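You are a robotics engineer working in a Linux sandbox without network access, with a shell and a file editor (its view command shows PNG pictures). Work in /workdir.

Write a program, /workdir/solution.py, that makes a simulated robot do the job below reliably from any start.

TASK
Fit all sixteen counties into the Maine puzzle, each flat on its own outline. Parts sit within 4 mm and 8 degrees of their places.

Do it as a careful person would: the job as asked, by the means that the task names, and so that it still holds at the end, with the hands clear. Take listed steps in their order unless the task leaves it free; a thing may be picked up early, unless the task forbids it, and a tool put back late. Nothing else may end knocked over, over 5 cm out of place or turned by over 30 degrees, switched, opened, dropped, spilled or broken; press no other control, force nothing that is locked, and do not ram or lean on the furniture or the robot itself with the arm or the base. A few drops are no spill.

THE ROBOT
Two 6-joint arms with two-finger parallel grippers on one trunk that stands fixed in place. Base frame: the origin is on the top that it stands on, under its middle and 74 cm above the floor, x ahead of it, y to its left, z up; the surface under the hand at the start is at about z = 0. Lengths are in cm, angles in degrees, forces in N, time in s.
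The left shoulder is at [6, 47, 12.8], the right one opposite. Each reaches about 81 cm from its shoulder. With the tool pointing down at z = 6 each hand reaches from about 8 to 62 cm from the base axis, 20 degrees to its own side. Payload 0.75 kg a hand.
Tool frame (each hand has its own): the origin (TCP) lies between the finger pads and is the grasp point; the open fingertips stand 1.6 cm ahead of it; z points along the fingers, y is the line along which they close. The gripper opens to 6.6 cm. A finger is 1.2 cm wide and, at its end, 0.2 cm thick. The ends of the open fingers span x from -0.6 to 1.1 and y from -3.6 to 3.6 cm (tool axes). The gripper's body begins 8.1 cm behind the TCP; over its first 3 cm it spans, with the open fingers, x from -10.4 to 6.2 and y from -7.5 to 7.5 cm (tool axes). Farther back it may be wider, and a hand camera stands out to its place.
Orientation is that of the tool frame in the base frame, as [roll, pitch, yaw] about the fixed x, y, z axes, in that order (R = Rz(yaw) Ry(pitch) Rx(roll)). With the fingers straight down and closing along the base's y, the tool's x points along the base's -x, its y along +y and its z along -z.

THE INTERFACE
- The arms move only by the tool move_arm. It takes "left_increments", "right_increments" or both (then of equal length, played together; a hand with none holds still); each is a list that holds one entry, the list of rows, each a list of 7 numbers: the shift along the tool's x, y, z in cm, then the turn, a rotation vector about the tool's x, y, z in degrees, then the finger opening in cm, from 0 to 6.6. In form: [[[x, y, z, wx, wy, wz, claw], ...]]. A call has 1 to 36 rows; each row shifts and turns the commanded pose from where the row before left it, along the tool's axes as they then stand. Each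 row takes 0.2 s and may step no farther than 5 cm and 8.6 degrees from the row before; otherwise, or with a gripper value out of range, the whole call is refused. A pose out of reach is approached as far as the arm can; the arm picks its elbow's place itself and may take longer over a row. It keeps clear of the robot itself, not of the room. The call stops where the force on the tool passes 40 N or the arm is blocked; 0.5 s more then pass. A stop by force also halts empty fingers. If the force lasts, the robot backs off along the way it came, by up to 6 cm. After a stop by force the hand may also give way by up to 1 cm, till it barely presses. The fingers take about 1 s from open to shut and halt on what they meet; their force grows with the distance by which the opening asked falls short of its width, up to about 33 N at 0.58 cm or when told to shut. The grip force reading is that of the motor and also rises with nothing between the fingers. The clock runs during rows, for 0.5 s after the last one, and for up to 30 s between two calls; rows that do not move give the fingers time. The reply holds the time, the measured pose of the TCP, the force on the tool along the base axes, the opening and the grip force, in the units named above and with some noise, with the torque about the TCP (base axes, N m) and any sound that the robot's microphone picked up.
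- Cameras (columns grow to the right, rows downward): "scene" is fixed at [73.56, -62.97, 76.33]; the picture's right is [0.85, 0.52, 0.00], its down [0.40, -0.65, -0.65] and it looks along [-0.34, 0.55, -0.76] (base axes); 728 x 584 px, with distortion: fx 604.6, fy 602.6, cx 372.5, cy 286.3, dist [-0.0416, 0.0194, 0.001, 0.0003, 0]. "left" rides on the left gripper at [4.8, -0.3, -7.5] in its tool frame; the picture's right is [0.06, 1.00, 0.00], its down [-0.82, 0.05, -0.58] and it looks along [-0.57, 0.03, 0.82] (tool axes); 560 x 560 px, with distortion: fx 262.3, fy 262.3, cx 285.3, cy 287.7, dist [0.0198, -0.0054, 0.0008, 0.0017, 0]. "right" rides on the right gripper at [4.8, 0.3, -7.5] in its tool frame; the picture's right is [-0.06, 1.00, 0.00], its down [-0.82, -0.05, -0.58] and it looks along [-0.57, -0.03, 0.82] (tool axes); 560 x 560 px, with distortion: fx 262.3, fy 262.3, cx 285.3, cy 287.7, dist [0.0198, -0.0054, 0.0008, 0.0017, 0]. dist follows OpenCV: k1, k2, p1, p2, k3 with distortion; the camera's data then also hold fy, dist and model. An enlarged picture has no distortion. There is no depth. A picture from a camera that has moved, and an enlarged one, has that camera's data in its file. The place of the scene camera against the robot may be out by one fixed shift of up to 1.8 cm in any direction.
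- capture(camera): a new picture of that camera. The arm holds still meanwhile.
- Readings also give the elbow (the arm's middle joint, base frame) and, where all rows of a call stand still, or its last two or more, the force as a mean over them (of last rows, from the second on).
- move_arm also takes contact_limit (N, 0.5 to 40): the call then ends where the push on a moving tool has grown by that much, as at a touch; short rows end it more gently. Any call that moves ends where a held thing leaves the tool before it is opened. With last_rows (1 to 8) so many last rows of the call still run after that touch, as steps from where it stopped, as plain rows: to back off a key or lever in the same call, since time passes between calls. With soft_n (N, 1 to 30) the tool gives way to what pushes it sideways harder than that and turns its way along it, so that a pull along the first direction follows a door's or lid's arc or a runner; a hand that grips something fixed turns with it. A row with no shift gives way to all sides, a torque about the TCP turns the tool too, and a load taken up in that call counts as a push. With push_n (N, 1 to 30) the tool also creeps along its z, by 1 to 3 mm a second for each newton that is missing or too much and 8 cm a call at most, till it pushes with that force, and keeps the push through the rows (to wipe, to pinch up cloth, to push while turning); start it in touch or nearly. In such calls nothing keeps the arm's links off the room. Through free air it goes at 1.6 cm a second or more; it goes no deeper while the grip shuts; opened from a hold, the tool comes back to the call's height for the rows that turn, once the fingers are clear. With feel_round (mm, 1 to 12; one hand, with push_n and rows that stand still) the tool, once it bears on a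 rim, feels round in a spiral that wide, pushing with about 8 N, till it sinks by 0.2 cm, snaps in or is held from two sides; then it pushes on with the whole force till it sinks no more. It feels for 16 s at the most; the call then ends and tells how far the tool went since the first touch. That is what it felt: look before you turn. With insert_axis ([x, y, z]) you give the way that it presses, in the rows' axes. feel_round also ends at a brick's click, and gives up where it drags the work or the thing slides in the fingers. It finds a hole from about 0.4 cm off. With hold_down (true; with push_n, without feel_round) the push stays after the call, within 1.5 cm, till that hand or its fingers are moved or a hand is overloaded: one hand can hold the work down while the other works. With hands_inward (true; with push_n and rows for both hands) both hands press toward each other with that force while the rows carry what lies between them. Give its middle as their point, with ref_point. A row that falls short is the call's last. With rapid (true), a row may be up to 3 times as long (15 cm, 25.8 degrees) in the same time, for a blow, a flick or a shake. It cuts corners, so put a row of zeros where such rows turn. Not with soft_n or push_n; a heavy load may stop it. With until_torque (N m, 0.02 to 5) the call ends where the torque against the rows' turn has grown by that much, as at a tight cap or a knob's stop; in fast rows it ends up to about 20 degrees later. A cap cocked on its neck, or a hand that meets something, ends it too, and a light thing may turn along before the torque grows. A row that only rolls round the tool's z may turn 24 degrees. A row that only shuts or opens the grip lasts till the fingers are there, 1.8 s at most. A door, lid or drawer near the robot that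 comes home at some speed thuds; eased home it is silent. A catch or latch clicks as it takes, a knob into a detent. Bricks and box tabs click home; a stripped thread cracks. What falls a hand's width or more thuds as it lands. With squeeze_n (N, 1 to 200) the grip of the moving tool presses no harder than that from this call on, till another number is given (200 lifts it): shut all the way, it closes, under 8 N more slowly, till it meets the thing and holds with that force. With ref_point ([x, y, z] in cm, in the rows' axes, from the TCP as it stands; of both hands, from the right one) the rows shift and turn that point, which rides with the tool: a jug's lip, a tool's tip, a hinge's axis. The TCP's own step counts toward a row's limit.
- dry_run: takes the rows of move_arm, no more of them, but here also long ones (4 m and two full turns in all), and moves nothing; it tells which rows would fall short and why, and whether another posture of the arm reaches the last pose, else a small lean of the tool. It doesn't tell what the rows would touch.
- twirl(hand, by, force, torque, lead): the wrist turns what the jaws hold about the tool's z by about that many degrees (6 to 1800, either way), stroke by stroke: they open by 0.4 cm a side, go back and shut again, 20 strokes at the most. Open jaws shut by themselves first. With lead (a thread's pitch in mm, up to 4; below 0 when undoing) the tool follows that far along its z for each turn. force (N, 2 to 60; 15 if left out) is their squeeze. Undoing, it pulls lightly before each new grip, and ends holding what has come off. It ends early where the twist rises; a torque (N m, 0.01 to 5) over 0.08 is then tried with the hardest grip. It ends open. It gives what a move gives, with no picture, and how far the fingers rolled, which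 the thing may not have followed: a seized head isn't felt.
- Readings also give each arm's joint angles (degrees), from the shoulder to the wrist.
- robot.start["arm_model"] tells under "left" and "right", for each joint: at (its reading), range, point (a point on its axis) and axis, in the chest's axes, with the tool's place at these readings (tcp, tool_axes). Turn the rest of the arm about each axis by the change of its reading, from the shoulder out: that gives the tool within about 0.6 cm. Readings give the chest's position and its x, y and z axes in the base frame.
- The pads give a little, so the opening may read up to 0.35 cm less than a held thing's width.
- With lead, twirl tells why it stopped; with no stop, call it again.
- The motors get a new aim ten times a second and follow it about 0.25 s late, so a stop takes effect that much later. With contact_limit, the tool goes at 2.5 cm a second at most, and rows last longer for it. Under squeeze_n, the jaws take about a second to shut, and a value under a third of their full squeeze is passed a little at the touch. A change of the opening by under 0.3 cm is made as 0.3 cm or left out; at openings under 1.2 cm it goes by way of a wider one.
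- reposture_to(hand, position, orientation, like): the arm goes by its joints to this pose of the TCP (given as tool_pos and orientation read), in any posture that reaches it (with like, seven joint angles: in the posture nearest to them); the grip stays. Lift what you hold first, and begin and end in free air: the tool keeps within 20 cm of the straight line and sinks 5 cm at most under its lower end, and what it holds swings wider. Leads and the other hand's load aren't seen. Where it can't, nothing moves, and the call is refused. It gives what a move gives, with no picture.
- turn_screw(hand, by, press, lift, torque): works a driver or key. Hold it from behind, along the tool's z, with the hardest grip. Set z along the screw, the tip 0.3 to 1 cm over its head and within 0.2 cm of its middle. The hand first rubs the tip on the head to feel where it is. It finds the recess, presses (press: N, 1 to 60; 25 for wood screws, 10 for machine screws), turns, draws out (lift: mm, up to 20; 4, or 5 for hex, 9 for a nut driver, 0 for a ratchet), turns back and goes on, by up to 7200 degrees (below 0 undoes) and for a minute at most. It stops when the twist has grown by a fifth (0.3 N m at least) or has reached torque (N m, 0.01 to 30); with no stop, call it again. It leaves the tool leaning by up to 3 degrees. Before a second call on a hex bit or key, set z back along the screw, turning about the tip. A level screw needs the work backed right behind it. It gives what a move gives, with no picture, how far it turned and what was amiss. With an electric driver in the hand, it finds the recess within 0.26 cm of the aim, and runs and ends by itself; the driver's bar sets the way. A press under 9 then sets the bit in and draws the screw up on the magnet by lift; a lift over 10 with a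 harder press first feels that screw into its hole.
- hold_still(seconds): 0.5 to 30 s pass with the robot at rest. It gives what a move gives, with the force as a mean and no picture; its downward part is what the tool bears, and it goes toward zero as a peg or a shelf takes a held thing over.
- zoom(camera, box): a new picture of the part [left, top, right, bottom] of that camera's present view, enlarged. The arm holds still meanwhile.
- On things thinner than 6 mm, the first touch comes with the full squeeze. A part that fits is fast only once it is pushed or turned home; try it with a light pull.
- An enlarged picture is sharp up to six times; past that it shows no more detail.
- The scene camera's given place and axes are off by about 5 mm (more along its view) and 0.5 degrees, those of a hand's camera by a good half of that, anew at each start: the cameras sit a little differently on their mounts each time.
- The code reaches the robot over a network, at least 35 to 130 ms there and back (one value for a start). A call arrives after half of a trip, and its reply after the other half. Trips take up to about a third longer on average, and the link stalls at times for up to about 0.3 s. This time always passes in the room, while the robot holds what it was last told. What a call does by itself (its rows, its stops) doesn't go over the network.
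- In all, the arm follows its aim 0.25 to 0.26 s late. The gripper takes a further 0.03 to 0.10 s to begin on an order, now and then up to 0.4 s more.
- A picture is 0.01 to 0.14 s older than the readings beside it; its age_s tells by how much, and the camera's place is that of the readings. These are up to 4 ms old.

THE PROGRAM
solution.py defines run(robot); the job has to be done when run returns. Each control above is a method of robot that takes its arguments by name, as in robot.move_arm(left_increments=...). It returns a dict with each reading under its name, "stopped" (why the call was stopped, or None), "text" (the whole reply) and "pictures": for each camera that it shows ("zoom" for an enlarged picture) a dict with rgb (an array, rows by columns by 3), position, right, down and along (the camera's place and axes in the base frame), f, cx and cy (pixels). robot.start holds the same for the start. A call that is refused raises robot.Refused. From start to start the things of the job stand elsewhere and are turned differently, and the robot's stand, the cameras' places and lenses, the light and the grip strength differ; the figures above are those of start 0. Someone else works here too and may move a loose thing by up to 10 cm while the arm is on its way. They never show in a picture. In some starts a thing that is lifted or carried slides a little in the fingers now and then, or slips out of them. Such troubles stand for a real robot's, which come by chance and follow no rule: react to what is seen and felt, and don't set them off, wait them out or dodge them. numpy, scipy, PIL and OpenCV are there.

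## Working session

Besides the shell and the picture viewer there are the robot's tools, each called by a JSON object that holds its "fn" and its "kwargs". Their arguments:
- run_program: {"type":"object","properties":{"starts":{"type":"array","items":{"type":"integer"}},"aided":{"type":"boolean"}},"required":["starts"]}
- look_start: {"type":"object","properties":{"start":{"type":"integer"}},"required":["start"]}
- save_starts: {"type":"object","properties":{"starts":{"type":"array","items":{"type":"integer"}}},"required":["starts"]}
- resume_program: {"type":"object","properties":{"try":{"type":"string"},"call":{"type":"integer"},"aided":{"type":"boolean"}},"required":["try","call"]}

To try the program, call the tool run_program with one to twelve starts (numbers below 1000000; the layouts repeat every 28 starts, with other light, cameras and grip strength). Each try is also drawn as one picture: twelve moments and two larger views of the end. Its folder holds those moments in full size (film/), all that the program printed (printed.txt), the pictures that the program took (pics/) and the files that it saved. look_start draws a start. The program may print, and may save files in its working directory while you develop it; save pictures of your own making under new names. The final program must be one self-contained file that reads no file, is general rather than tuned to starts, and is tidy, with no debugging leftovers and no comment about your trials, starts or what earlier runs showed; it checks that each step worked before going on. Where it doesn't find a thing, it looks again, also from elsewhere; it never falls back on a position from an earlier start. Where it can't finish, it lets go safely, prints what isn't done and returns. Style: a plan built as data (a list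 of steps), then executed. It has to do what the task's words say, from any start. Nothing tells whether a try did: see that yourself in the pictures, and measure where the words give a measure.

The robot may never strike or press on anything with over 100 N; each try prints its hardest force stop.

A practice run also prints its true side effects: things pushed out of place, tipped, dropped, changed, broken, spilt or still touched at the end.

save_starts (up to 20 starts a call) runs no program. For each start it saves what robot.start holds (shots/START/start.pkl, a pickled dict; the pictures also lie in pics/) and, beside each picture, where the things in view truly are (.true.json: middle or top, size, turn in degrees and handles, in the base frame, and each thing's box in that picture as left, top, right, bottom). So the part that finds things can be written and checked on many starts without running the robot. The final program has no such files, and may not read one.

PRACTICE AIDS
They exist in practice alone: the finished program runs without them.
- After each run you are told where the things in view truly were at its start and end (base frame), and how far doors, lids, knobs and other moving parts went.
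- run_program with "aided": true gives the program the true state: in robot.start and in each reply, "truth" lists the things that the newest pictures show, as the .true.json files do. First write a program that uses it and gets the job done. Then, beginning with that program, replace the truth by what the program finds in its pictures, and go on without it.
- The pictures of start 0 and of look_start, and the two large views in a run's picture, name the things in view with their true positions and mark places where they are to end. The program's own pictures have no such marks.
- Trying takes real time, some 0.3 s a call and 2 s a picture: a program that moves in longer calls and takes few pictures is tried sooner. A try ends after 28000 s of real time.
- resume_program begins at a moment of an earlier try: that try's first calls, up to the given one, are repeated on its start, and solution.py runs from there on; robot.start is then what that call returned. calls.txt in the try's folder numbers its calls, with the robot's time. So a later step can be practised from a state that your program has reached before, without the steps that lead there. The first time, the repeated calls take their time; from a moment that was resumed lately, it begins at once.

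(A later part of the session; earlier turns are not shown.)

View /workdir/view/m2.png

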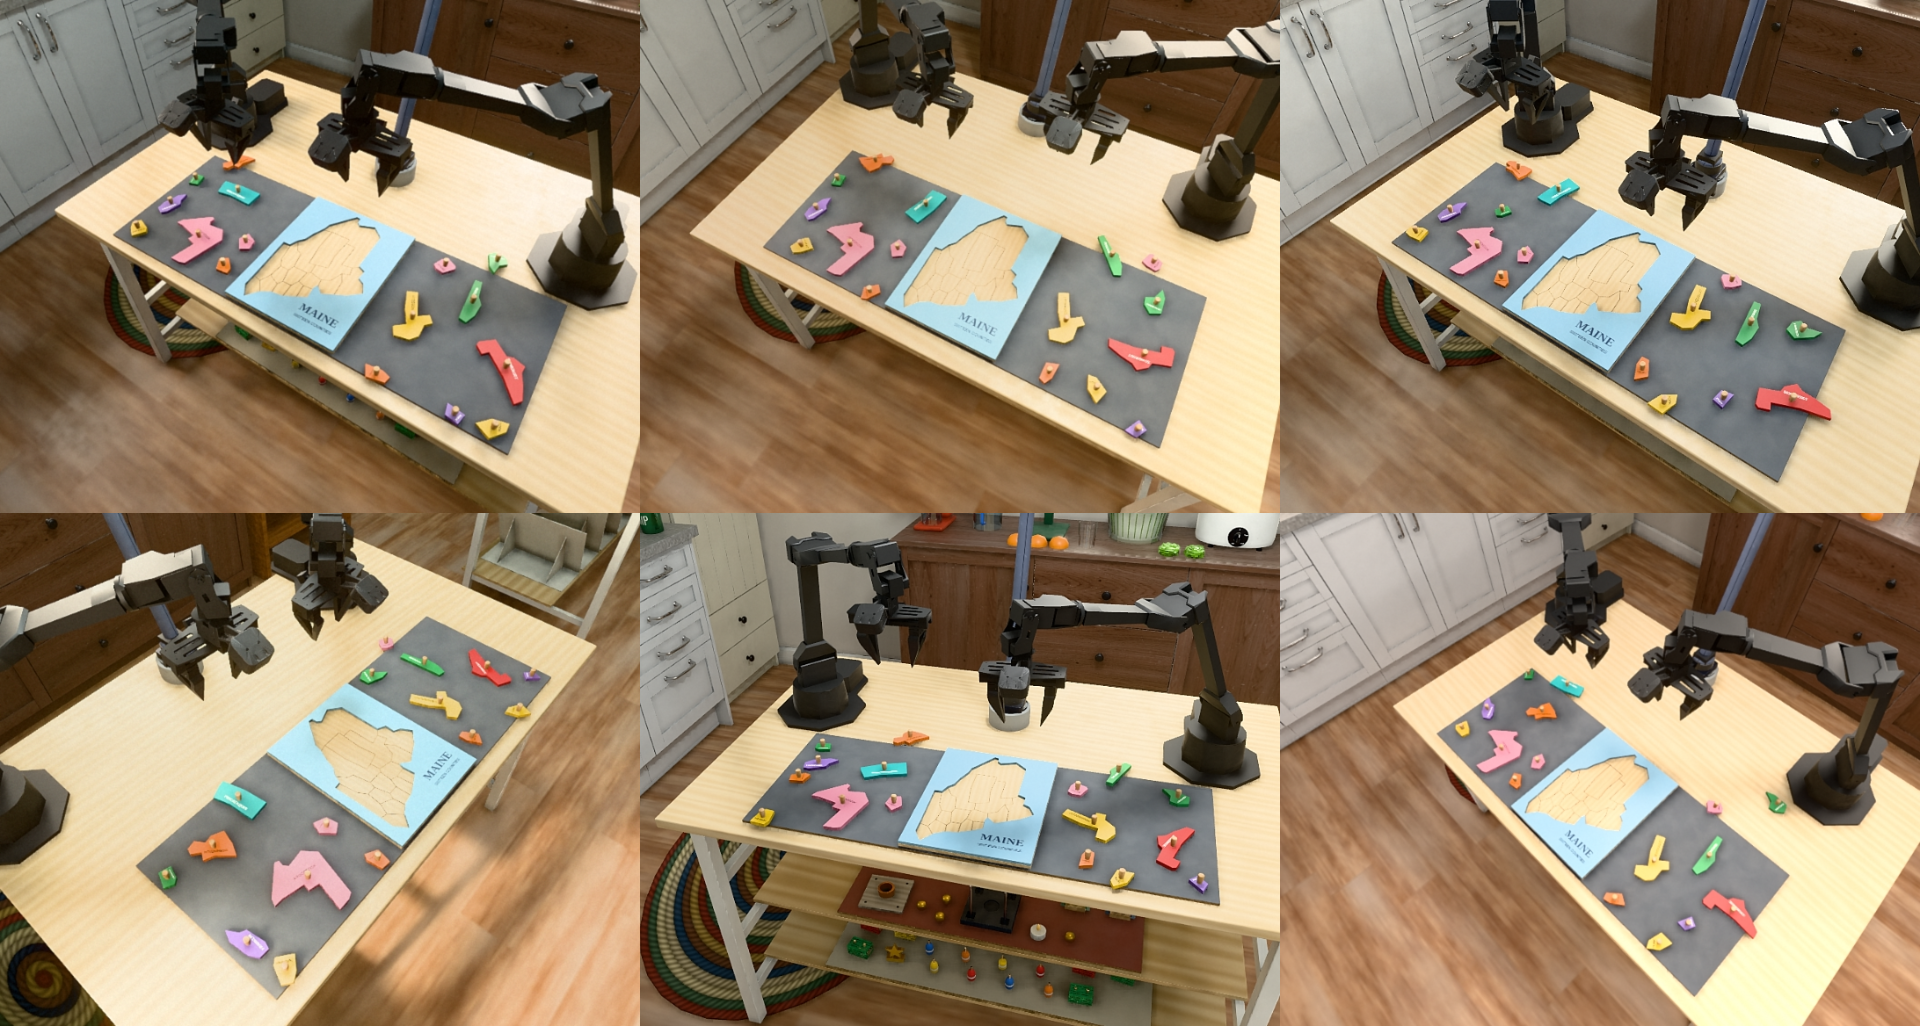

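```bash
cd /workdir; cat > solution.py <<'EOF'
import os, pickle, time
import numpy as np
from scipy.spatial.transform import Rotation as Rot

def pose(rep, h):
    return np.array(rep[h+'_tool_pos'], float), Rot.from_euler('xyz', rep[h+'_orientation'], degrees=True).as_matrix()

def rows_between(p0, R0, p1, R1, claw, step=3.0, turn=7.0):
    rv = Rot.from_matrix(R0.T @ R1).as_rotvec()
    n = int(max(1, np.ceil(np.linalg.norm(p1-p0)/step), np.ceil(np.degrees(np.linalg.norm(rv))/turn)))
    rows = []
    R = R0
    for i in range(n):
        rows.append([*(R.T @ (p1-p0)/n), *np.degrees(rv/n), claw])
        R = R @ Rot.from_rotvec(rv/n).as_matrix()
    return [[float(v) for v in r] for r in rows]

DOWN = np.diag([-1., 1, -1])
def run(robot):
    print(os.getcwd(), [a for a in dir(robot) if not a.startswith('_')])
    print(robot.start.get('truth'))
    log = []
    cmd = {h: pose(robot.start, h) for h in ('left', 'right')}
    def go(h, p, R, claw=6.6, **k):
        rows = rows_between(*cmd[h], np.array(p, float), R, claw)
        rep = robot.move_arm(**{h+'_increments': [rows]}, **k)
        cmd[h] = (np.array(p, float), R)
        pm, Rm = pose(rep, h)
        print('go', h, np.round(p, 2), 'err', np.round(pm-p, 2), np.round(Rot.from_matrix(Rm @ R.T).as_rotvec(degrees=True), 2), rep['clock'], rep['stopped'], list(rep.get('pictures', {})))
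        return rep
    rep = go('right', [25, -35, 25], DOWN)
    print(rep['text']); print(rep.keys())
    Ry = lambda a: Rot.from_euler('y', a, degrees=True).as_matrix()
    for p, a in (([33, 3, 16], 0), ([35, 3, 14], 20), ([40, 3, 14], 15)):
        rep = go('left', p, Ry(a) @ DOWN)
        c = robot.capture(camera='left'); log.append(c)
        for box in ([0, 0, 560, 560], [140, 0, 420, 280], [200, 100, 340, 240]):
            z = robot.zoom(camera='left', box=box); log.append(z)
            print(z['text'], {k: (v if k != 'rgb' else v.shape) for k, v in z['pictures']['zoom'].items()})
    print(c['text'])
    z = robot.zoom(camera='scene', box=[310, 179, 547, 347]); log.append(z)
    z = robot.zoom(camera='scene', box=[340, 340, 460, 440]); log.append(z)
    d = robot.dry_run(left_increments=[[[-30, 0, 5, 0, 0, 0, 6.6]]])
    print(d)
    for i in range(6):
        p = cmd['left'][0] + [0.1, 0, 0]
        go('left', p, cmd['left'][1])
    pickle.dump(log, open('log.pkl', 'wb'))
EOF
```

```text
(no output)
```

{"fn": "run_program", "kwargs": {"starts": [0], "aided": true}}

```text
start 0: the program ran to its end; ended at 12 s after 25 calls; force stops 0; side effects: none; picture: runs/004_start0/film.png
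truly, at the start (base frame, cm): puzzle frame middle [43.4, 2.9, 1.3], turned 89.0 degrees; aroostook piece middle [51.1, -26.3, 1.9], turned 75.0 degrees; somerset piece middle [48.9, 43.9, 1.9], turned 161.0 degrees; piscataquis piece middle [35.5, -18.9, 1.9], turned 103.0 degrees; penobscot piece middle [46.6, 26.8, 1.9], turned 26.0 degrees; washington piece middle [33.6, -30.4, 1.9], turned 124.0 degrees; oxford piece middle [27.2, 35.8, 1.9], turned 178.0 degrees; franklin piece middle [45.2, -37.1, 1.9], turned 63.0 degrees; hancock piece middle [33.7, 38.7, 1.9], turned 87.0 degrees; kennebec piece middle [57.7, -40.2, 1.9], turned -172.0 degrees; waldo piece middle [32.9, 31.8, 1.9], turned 173.0 degrees; cumberland piece middle [46.6, -14.9, 1.9], turned 91.0 degrees; york piece middle [59.7, 24.6, 1.9], turned -41.0 degrees; androscoggin piece middle [54.2, -14.7, 1.9], turned 121.0 degrees; lincoln piece middle [60.1, 37.7, 1.9], turned -100.0 degrees; sagadahoc piece middle [36.0, -38.4, 1.9], turned 98.0 degrees
truly, at the end (base frame, cm): puzzle frame middle [43.4, 2.9, 1.3], turned 89.0 degrees; aroostook piece middle [51.1, -26.3, 1.9], turned 75.0 degrees; somerset piece middle [48.9, 43.9, 1.9], turned 161.0 degrees; piscataquis piece middle [35.5, -18.9, 1.9], turned 103.0 degrees; penobscot piece middle [46.6, 26.8, 1.9], turned 26.0 degrees; washington piece middle [33.6, -30.4, 1.9], turned 124.0 degrees; franklin piece middle [45.2, -37.1, 1.9], turned 63.0 degrees; hancock piece middle [33.7, 38.7, 1.9], turned 87.0 degrees; kennebec piece middle [57.7, -40.2, 1.9], turned -172.0 degrees; cumberland piece middle [46.6, -14.9, 1.9], turned 91.0 degrees; york piece middle [59.7, 24.6, 1.9], turned -41.0 degrees; androscoggin piece middle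 [54.2, -14.7, 1.9], turned 121.0 degrees; lincoln piece middle [60.1, 37.7, 1.9], turned -100.0 degrees; sagadahoc piece middle [36.0, -38.4, 1.9], turned 98.0 degrees; knox piece middle [57.6, 43.2, 1.9], turned 92.0 degrees; project board middle [43.4, 2.9, 0.3], turned 89.0 degrees
stook piece', 'centre': [51.1, -26.3, 1.9], 'size': [11.6, 13.4, 2.6], 'yaw': 75.0, 'tilt': 0, 'foot_top_z': [0.6, 3.2]}, {'name': 'somerset piece', 'centre': [48.9, 43.9, 1.9], 'size': [6.9, 12.4, 2.6], 'yaw': 161.0, 'tilt': 0, 'foot_top_z': [0.6, 3.2]}, {'name': 'piscataquis piece', 'centre': [35.5, -18.9, 1.9], 'size': [4.7, 10.0, 2.6], 'yaw': 103.0, 'tilt': 0, 'foot_top_z': [0.6, 3.2]}, {'name': 'penobscot piece', 'centre': [46.6, 26.8, 1.9], 'size': [7.2, 11.1, 2.6], 'yaw': 26.0, 'tilt': 0, 'foot_top_z': [0.6, 3.2]}, {'name': 'washington piece', 'centre': [33.6, -30.4, 1.9], 'size': [6.2, 8.8, 2.6], 'yaw': 124.0, 'tilt': 0, 'foot_top_z': [0.6, 3.2]}, {'name': 'oxford piece', 'centre': [27.2, 35.8, 1.9], 'size': [3.1, 10.7, 2.6], 'yaw': 178.0, 'tilt': 0, 'foot_top_z': [0.6, 3.2]}, {'name': 'franklin piece', 'centre': [45.2, -37.1, 1.9], 'size': [3.9, 7.3, 2.6], 'yaw': 63.0, 'tilt': 0, 'foot_top_z': [0.6, 3.2]}, {'name': 'hancock piece', 'centre': [33.7, 38.7, 1.9], 'size': [4.1, 6.7, 2.6], 'yaw': 87.0, 'tilt': 0, 'foot_top_z': [0.6, 3.2]}, {'name': 'kennebec piece', 'centre': [57.7, -40.2, 1.9], 'size': [3.5, 4.3, 2.6], 'yaw': -172.0, 'tilt': 0, 'foot_top_z': [0.6, 3.2]}, {'name': 'waldo piece', 'centre': [32.9, 31.8, 1.9], 'size': [3.9, 3.5, 2.6], 'yaw': 173.0, 'tilt': 0, 'foot_top_z': [0.6, 3.2]}, {'name': 'cumberland piece', 'centre': [46.6, -14.9, 1.9], 'size': [3.7, 4.6, 2.6], 'yaw': 91.0, 'tilt': 0, 'foot_top_z': [0.6, 3.2]}, {'name': 'york piece', 'centre': [59.7, 24.6, 1.9], 'size':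 [3.4, 5.2, 2.6], 'yaw': -41.0, 'tilt': 0, 'foot_top_z': [0.6, 3.2]}, {'name': 'androscoggin piece', 'centre': [54.2, -14.7, 1.9], 'size': [3.0, 4.1, 2.6], 'yaw': 121.0, 'tilt': 0, 'foot_top_z': [0.6, 3.2]}, {'name': 'lincoln piece', 'centre': [60.1, 37.7, 1.9], 'size': [2.5, 4.8, 2.6], 'yaw': -100.0, 'tilt': 0, 'foot_top_z': [0.6, 3.2]}, {'name': 'sagadahoc piece', 'centre': [36.0, -38.4, 1.9], 'size': [2.7, 3.5, 2.6], 'yaw': 98.0, 'tilt': 0, 'foot_top_z': [0.6, 3.2]}], 'pictures': {}}
go left [40.1  3.  14. ] err [-4.49 -0.16  0.18] [-0.17  4.   -0.44] 8.0 None []
go left [40.2  3.  14. ] err [-4.55 -0.13  0.18] [-0.18  4.   -0.34] 8.8 None []
go left [40.3  3.  14. ] err [-4.58 -0.08  0.11] [-0.08  4.1  -0.27] 9.6 None []
go left [40.4  3.  14. ] err [-4.54  0.    0.1 ] [-0.09  4.1  -0.17] 10.4 None []
go left [40.5  3.  14. ] err [-4.64  0.    0.1 ] [-0.09  4.1  -0.17] 11.2 None []
go left [40.6  3.  14. ] err [-4.65  0.06  0.11] [-0.09  4.1  -0.17] 12.0 None []
```

```bash
cd /workdir; ls -R runs/004_start0 | head -70; cut -c1-600 runs/004_start0/printed.txt | grep -v -E "^(left|right|chest)" | head -80; cat runs/004_start0/calls.txt | cut -c1-200
```

```text
runs/004_start0:
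calls.txt
film
film.png
log.pkl
pics
printed.txt
solution.py

runs/004_start0/film:
00_0s.png
01_0s.png
02_5s.png
03_5s.png
04_5s.png
05_5s.png
06_10s.png
07_10s.png
08_10s.png
09_10s.png
10_12s.png
11_12s.png

runs/004_start0/pics:
000_left.json
000_left.png
000_right.json
000_right.png
000_scene.json
000_scene.png
003_left.json
003_left.png
004_zoom.json
004_zoom.png
005_zoom.json
005_zoom.png
006_zoom.json
006_zoom.png
009_left.json
009_left.png
010_zoom.json
010_zoom.png
011_zoom.json
011_zoom.png
012_zoom.json
012_zoom.png
014_left.json
014_left.png
015_zoom.json
015_zoom.png
016_zoom.json
016_zoom.png
017_zoom.json
017_zoom.png
018_zoom.json
018_zoom.png
019_zoom.json
019_zoom.png
/workdir/runs/004_start0 ['Refused', 'start']
[{'name': 'puzzle frame', 'centre': [43.4, 2.9, 1.3], 'size': [25.0, 33.0, 1.3], 'yaw': 89.0, 'tilt': 0, 'foot_top_z': [0.6, 1.9]}, {'name': 'aroostook piece', 'centre': [51.1, -26.3, 1.9], 'size': [11.6, 13.4, 2.6], 'yaw': 75.0, 'tilt': 0, 'foot_top_z': [0.6, 3.2]}, {'name': 'somerset piece', 'centre': [48.9, 43.9, 1.9], 'size': [6.9, 12.4, 2.6], 'yaw': 161.0, 'tilt': 0, 'foot_top_z': [0.6, 3.2]}, {'name': 'piscataquis piece', 'centre': [35.5, -18.9, 1.9], 'size': [4.7, 10.0, 2.6], 'yaw': 103.0, 'tilt': 0, 'foot_top_z': [0.6, 3.2]}, {'name': 'penobscot piece', 'centre': [46.6, 26.8, 1.9], 'si
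go right [ 25 -35  25] err [0.09 0.09 0.15] [ 0.7 -0.5 -0.2] 2.2 None []
clock: 2.2
dict_keys(['stopped', 'text', 'clock', 'left_tool_pos', 'left_orientation', 'left_wrist_force', 'left_wrist_torque', 'left_width', 'left_grip_force', 'left_joint angles', 'left_elbow', 'right_tool_pos', 'right_orientation', 'right_wrist_force', 'right_wrist_torque', 'right_width', 'right_grip_force', 'right_joint angles', 'right_elbow', "right joints allow a turn about the tool's z of", 'chest position', 'chest axes', 'truth', 'pictures'])
go left [33  3 16] err [-0.02  0.33  0.03] [0.3 0.  0. ] 3.6 None []
1.01 times; it has an f, cx and cy of its own {'position': array([28.28,  2.96, 23.5 ]), 'right': array([-0.0604,  0.9982,  0.0028]), 'down': array([0.816 , 0.0478, 0.576 ]), 'along': array([ 0.5747,  0.0371, -0.8175]), 'f': 265.8, 'cx': 286.9, 'cy': 288.6, 'age_s': 0.049, 'rgb': (560, 560, 3)}
2.01 times; it has an f, cx and cy of its own {'position': array([28.28,  2.96, 23.5 ]), 'right': array([-0.0604,  0.9982,  0.0027]), 'down': array([0.816 , 0.0479, 0.576 ]), 'along': array([ 0.5748,  0.0371, -0.8174]), 'f': 527.1, 'cx': 291.1, 'cy': 573.1, 'age_s': 0.049, 'rgb': (560, 560, 3)}
4.01 times; it has an f, cx and cy of its own {'position': array([28.28,  2.96, 23.5 ]), 'right': array([-0.0604,  0.9982,  0.0027]), 'down': array([0.816 , 0.0479, 0.576 ]), 'along': array([ 0.5748,  0.0371, -0.8174]), 'f': 1050.9, 'cx': 341.5, 'cy': 748.7, 'age_s': 0.049, 'rgb': (560, 560, 3)}
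go left [35  3 14] err [-0.01  0.07 -0.09] [ 0.47 -0.2  -0.17] 5.2 None []
1.01 times; it has an f, cx and cy of its own {'position': array([33.08,  2.7 , 22.82]), 'right': array([-0.0518,  0.9985,  0.0185]), 'down': array([0.9631, 0.0451, 0.2653]), 'along': array([ 0.264 ,  0.0315, -0.9641]), 'f': 265.8, 'cx': 286.9, 'cy': 288.6, 'age_s': 0.044, 'rgb': (560, 560, 3)}
2.01 times; it has an f, cx and cy of its own {'position': array([33.08,  2.7 , 22.83]), 'right': array([-0.0517,  0.9985,  0.0181]), 'down': array([0.9631, 0.0451, 0.2652]), 'along': array([ 0.264 ,  0.0311, -0.9641]), 'f': 527.1, 'cx': 291.1, 'cy': 573.1, 'age_s': 0.043, 'rgb': (560, 560, 3)}
4.01 times; it has an f, cx and cy of its own {'position': array([33.08,  2.7 , 22.83]), 'right': array([-0.0517,  0.9985,  0.018 ]), 'down': array([0.9631, 0.0451, 0.2652]), 'along': array([ 0.2639,  0.031 , -0.9641]), 'f': 1050.9, 'cx': 341.5, 'cy': 748.7, 'age_s': 0.02, 'rgb': (560, 560, 3)}
go left [40  3 14] err [-4.47 -0.12  0.15] [-0.07  4.3  -0.57] 6.5 None []
1.01 times; it has an f, cx and cy of its own {'position': array([33.53,  2.61, 22.8 ]), 'right': array([-0.0473,  0.9987,  0.0171]), 'down': array([0.9608, 0.0408, 0.2744]), 'along': array([ 0.2733,  0.0294, -0.9615]), 'f': 265.8, 'cx': 286.9, 'cy': 288.6, 'age_s': 0.029, 'rgb': (560, 560, 3)}
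2.01 times; it has an f, cx and cy of its own {'position': array([33.53,  2.61, 22.8 ]), 'right': array([-0.0473,  0.9987,  0.0171]), 'down': array([0.9607, 0.0408, 0.2745]), 'along': array([ 0.2735,  0.0294, -0.9614]), 'f': 527.1, 'cx': 291.1, 'cy': 573.1, 'age_s': 0.029, 'rgb': (560, 560, 3)}
4.01 times; it has an f, cx and cy of its own {'position': array([33.53,  2.61, 22.8 ]), 'right': array([-0.0473,  0.9987,  0.0171]), 'down': array([0.9607, 0.0408, 0.2746]), 'along': array([ 0.2735,  0.0294, -0.9614]), 'f': 1050.9, 'cx': 341.5, 'cy': 748.7, 'age_s': 0.028, 'rgb': (560, 560, 3)}
taken
{'stopped': None, 'text': 'left hand would fall short: row 1 (row 1: the arm is stretched; short by 30.1 cm and 0.0 degrees; no clear posture reaches the last pose from here)', 'left hand would fall short': 'row 1 (row 1: the arm is stretched; short by 30.1 cm and 0.0 degrees; no clear posture reaches the last pose from here)', 'truth': [{'name': 'puzzle frame', 'centre': [43.4, 2.9, 1.3], 'size': [25.0, 33.0, 1.3], 'yaw': 89.0, 'tilt': 0, 'foot_top_z': [0.6, 1.9]}, {'name': 'aroostook piece', 'centre': [51.1, -26.3, 1.9], 'size': [11.6, 13.4, 2.6], 'yaw': 75.0, 'tilt': 0, 'foot_top_z': [0.6, 
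go left [40.1  3.  14. ] err [-4.49 -0.16  0.18] [-0.17  4.   -0.44] 8.0 None []
go left [40.2  3.  14. ] err [-4.55 -0.13  0.18] [-0.18  4.   -0.34] 8.8 None []
go left [40.3  3.  14. ] err [-4.58 -0.08  0.11] [-0.08  4.1  -0.27] 9.6 None []
go left [40.4  3.  14. ] err [-4.54  0.    0.1 ] [-0.09  4.1  -0.17] 10.4 None []
go left [40.5  3.  14. ] err [-4.64  0.    0.1 ] [-0.09  4.1  -0.17] 11.2 None []
go left [40.6  3.  14. ] err [-4.65  0.06  0.11] [-0.09  4.1  -0.17] 12.0 None []
1 2.2 s move_arm
2 3.6 s move_arm
3 3.7 s capture
4 3.8 s zoom
5 3.9 s zoom
6 4.0 s zoom
7 5.2 s move_arm
8 5.3 s capture
9 5.4 s zoom
10 5.5 s zoom
11 5.6 s zoom
12 6.5 s move_arm
13 6.6 s capture
14 6.7 s zoom
15 6.8 s zoom
16 6.9 s zoom
17 7.0 s zoom
18 7.1 s zoom
19 7.2 s dry_run
20 8.0 s move_arm
21 8.8 s move_arm
22 9.6 s move_arm
23 10.4 s move_arm
24 11.2 s move_arm
25 12.0 s move_arm
```

View /workdir/runs/004_start0/film.png

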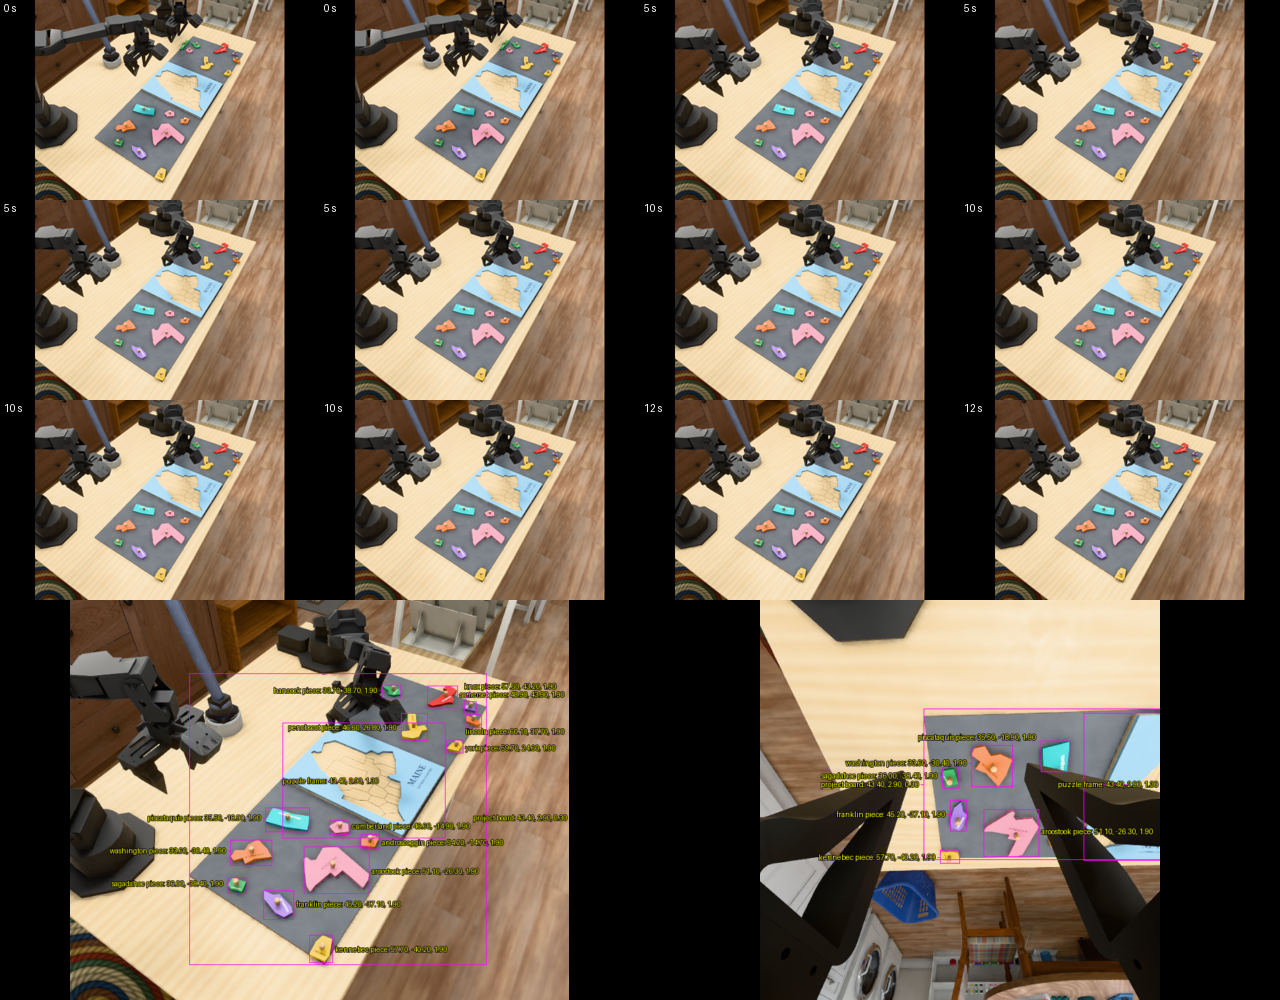

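```bash
cd /workdir; python3 -c "
import pickle,cv2,numpy as np
L=pickle.load(open('runs/004_start0/log.pkl','rb'))
for l in L: print(l.get('left_joint angles'),l.get('left_tool_pos'),[k for k in l if not k.startswith(('left','right'))])
ims=[list(l['pictures'].values())[0]['rgb'][...,::-1] for l in L]
print([i.shape for i in ims])
cv2.imwrite('view/a.png',np.vstack([np.hstack([ims[0],ims[2],ims[3]]),np.hstack([ims[4],ims[6],ims[7]])]))
"; grep -n "allow" runs/004_start0/printed.txt | cut -c1-200
```

```text
None None ['stopped', 'text', 'taken', 'truth', 'pictures']
None None ['stopped', 'text', '1.01 times; it has an f, cx and cy of its own', 'truth', 'pictures']
None None ['stopped', 'text', '2.01 times; it has an f, cx and cy of its own', 'truth', 'pictures']
None None ['stopped', 'text', '4.01 times; it has an f, cx and cy of its own', 'truth', 'pictures']
None None ['stopped', 'text', 'taken', 'truth', 'pictures']
None None ['stopped', 'text', '1.01 times; it has an f, cx and cy of its own', 'truth', 'pictures']
None None ['stopped', 'text', '2.01 times; it has an f, cx and cy of its own', 'truth', 'pictures']
None None ['stopped', 'text', '4.01 times; it has an f, cx and cy of its own', 'truth', 'pictures']
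None None ['stopped', 'text', 'taken', 'truth', 'pictures']
None None ['stopped', 'text', '1.01 times; it has an f, cx and cy of its own', 'truth', 'pictures']
None None ['stopped', 'text', '2.01 times; it has an f, cx and cy of its own', 'truth', 'pictures']
None None ['stopped', 'text', '4.01 times; it has an f, cx and cy of its own', 'truth', 'pictures']
None None ['stopped', 'text', '3.06 times; it has an f, cx and cy of its own', 'truth', 'pictures']
None None ['stopped', 'text', '5.77 times; it has an f, cx and cy of its own', 'truth', 'pictures']
[(560, 560, 3), (560, 560, 3), (560, 560, 3), (560, 560, 3), (560, 560, 3), (560, 560, 3), (560, 560, 3), (560, 560, 3), (560, 560, 3), (560, 560, 3), (560, 560, 3), (560, 560, 3), (581, 728, 3), (581, 728, 3)]
21:right joints allow a turn about the tool's z of: [140.0, -200.0]
24:dict_keys(['stopped', 'text', 'clock', 'left_tool_pos', 'left_orientation', 'left_wrist_force', 'left_wrist_torque', 'left_width', 'left_grip_force', 'left_joint angles', 'left_elbow', 'right_tool_
```

View /workdir/view/a.png

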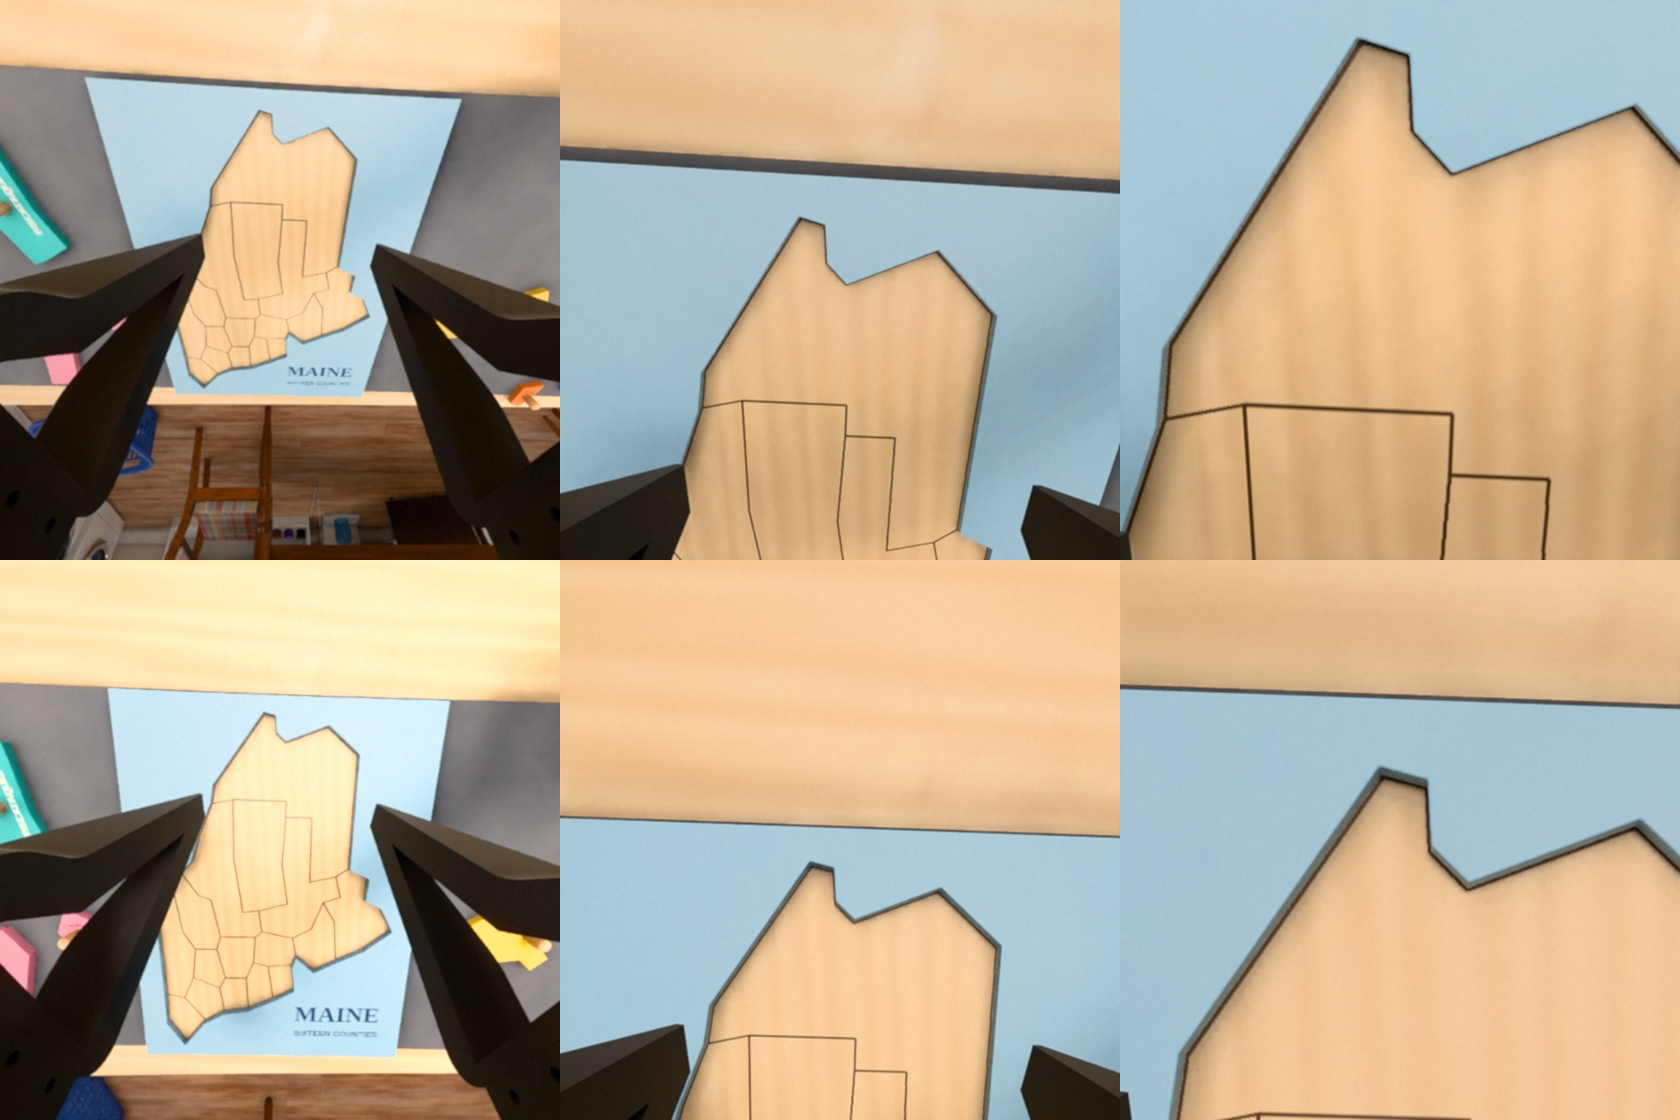

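View /workdir/runs/004_start0/pics/018_zoom.png

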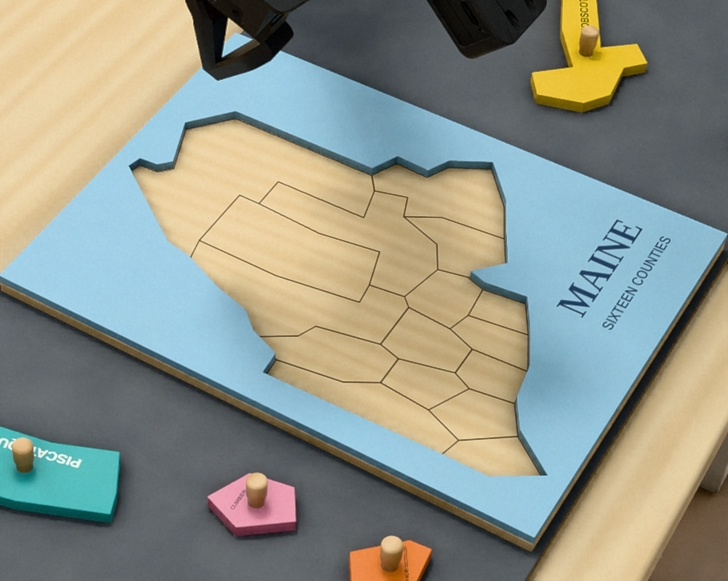

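View /workdir/runs/004_start0/pics/019_zoom.png

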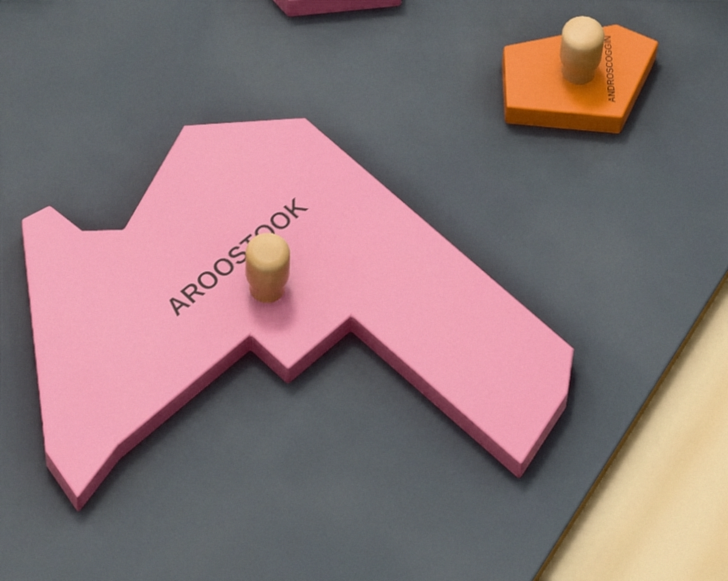

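```bash
cd /workdir; ls runs/004_start0/pics | tail -8; sed -n 4,23p runs/004_start0/printed.txt | cut -c1-200; python3 - <<'EOF'
import numpy as np
# wrist distance at the short pose
from scipy.spatial.transform import Rotation as Rot
p=np.array([35.53,2.88,14.15]); a=np.radians(19.3)
w=p+20*np.array([np.sin(a),0,np.cos(a)])
print(np.linalg.norm(w-[6,47,12.8]))
EOF
```

```text
016_zoom.json
016_zoom.png
017_zoom.json
017_zoom.png
018_zoom.json
018_zoom.png
019_zoom.json
019_zoom.png
clock: 2.2
left_tool_pos: [33.21, 11.93, 21.73]
left_orientation: [179.2, -0.8, 179.8]
left_wrist_force: [2.1, -2.7, 1.1]
left_wrist_torque: [0.06, 0.02, 0.03]
left_width: 6.6
left_grip_force: 0.1
left_joint angles: [52.1, 17.8, 0.0, 68.1, 0.2, 95.2, 51.8]
left_elbow: [15.09, 35.31, 39.5]
right_tool_pos: [25.09, -34.91, 25.15]
right_orientation: [179.3, 0.5, 179.8]
right_wrist_force: [2.5, 2.5, 3.4]
right_wrist_torque: [0.0, -0.09, -0.11]
right_width: 6.6
right_grip_force: 0.1
right_joint angles: [32.0, -25.6, 0.0, 110.4, 0.4, 94.4, 32.2]
right_elbow: [-0.4, -51.0, 42.39]
right joints allow a turn about the tool's z of: [140.0, -200.0]
chest position: [-0.0, 0.01, 12.79]
chest axes: [[1.0, 0.0, 0.0], [0.0, 1.0, 0.0], [0.0, 0.0, 1.0]]
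60.51269827117572
```

```bash
cd /workdir; cat > dev.py <<'EOF'
import os, pickle, time
import numpy as np, cv2
from scipy.spatial.transform import Rotation as Rot
DOWN = np.diag([-1., 1, -1])
def Rx(a): return Rot.from_euler('x', a, degrees=True).as_matrix()
def Ry(a): return Rot.from_euler('y', a, degrees=True).as_matrix()
def Rz(a): return Rot.from_euler('z', a, degrees=True).as_matrix()
def pose(rep, h):
    return np.array(rep[h+'_tool_pos'], float), Rot.from_euler('xyz', rep[h+'_orientation'], degrees=True).as_matrix()
def rows_between(p0, R0, p1, R1, claw, step=3.0, turn=7.0):
    rv = Rot.from_matrix(R0.T @ R1).as_rotvec()
    n = int(max(1, np.ceil(np.linalg.norm(p1-p0)/step), np.ceil(np.degrees(np.linalg.norm(rv))/turn)))
    rows = []
    R = R0
    for i in range(n):
        rows.append([*(R.T @ (p1-p0)/n), *np.degrees(rv/n), claw])
        R = R @ Rot.from_rotvec(rv/n).as_matrix()
    return [[float(v) for v in r] for r in rows]
def proj(pic, P):
    P = np.atleast_2d(P) - pic['position']
    q = P @ np.array([pic['right'], pic['down'], pic['along']]).T
    x = q[:, :2] / q[:, 2:]
    if 'dist' in pic:
        k1, k2, p1, p2, k3 = pic['dist']; r2 = (x**2).sum(1)
        a, b = x.T; g = 1 + k1*r2 + k2*r2**2 + k3*r2**3
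        x = np.c_[a*g + 2*p1*a*b + p2*(r2+2*a*a), b*g + p1*(r2+2*b*b) + 2*p2*a*b]
    return x * [pic['f'], pic.get('fy', pic['f'])] + [pic['cx'], pic['cy']]
class Bot:
    def __init__(s, robot):
        s.r = robot; s.cmd = {h: pose(robot.start, h) for h in ('left', 'right')}; s.rep = robot.start; s.claw = {'left': 6.6, 'right': 6.6}
    def go(s, h, p, R, claw=None, step=3., turn=7., quiet=False, wait=0, **k):
        if claw is not None: s.claw[h] = claw
        rows = rows_between(*s.cmd[h], np.array(p, float), R, s.claw[h], step, turn) + [[0,0,0,0,0,0,s.claw[h]]]*wait
        for i in range(0, len(rows), 36):
            rep = s.r.move_arm(**{h+'_increments': [rows[i:i+36]]}, **k)
        s.cmd[h] = (np.array(p, float), R); s.rep = rep
        pm, Rm = pose(rep, h)
        if not quiet: print('go', h, np.round(p, 2), 'err', np.round(pm-p, 2), np.round(Rot.from_matrix(Rm @ R.T).as_rotvec(degrees=True), 2), rep['clock'], rep['stopped'], rep[h+'_joint angles'], rep[h+'_wrist_force'], rep[h+'_width'], rep[h+'_grip_force'])
        return rep
EOF
cat > solution.py <<'EOF'
import sys; sys.path.insert(0, '/workdir')
from dev import *
def run(robot):
    t0 = time.time()
    b = Bot(robot); sc = robot.start['pictures']['scene']
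    b.go('right', [22, -22, 32], DOWN); b.go('left', [22, 22, 32], DOWN)
    log = []
    c = robot.capture(camera='scene'); log.append(('scene', c['pictures']['scene']))
    T = {t['name']: t for t in c['truth']}
    def zoom(name, uv, w=124):
        h = w*584/728
        u = np.clip(uv[0], w/2, 728-w/2); v = np.clip(uv[1], h/2, 584-h/2)
        z = robot.zoom(camera='scene', box=[int(u-w/2), int(v-h/2), int(u+w/2), int(v+h/2)])
        for t in z['truth']: T.setdefault(t['name'], t)
        log.append((name, z['pictures']['zoom']))
    f = T['puzzle frame']; fc = np.array(f['centre'])
    for dx in (-11, 0, 11):
        for dy in (-7, 7):
            zoom('frame', proj(sc, fc+[dx, dy, 0.6])[0], 140)
    zoom('frameall', proj(sc, fc)[0], 280)
    done = set()
    while True:
        todo = [n for n in T if 'piece' in n and n not in done]
        if not todo: break
        done.add(todo[0]); zoom(todo[0], proj(sc, np.array(T[todo[0]]['centre']))[0])
    pickle.dump((log, T), open('log.pkl', 'wb'))
    print(len(done), time.time()-t0)
EOF
```

```text
(no output)
```

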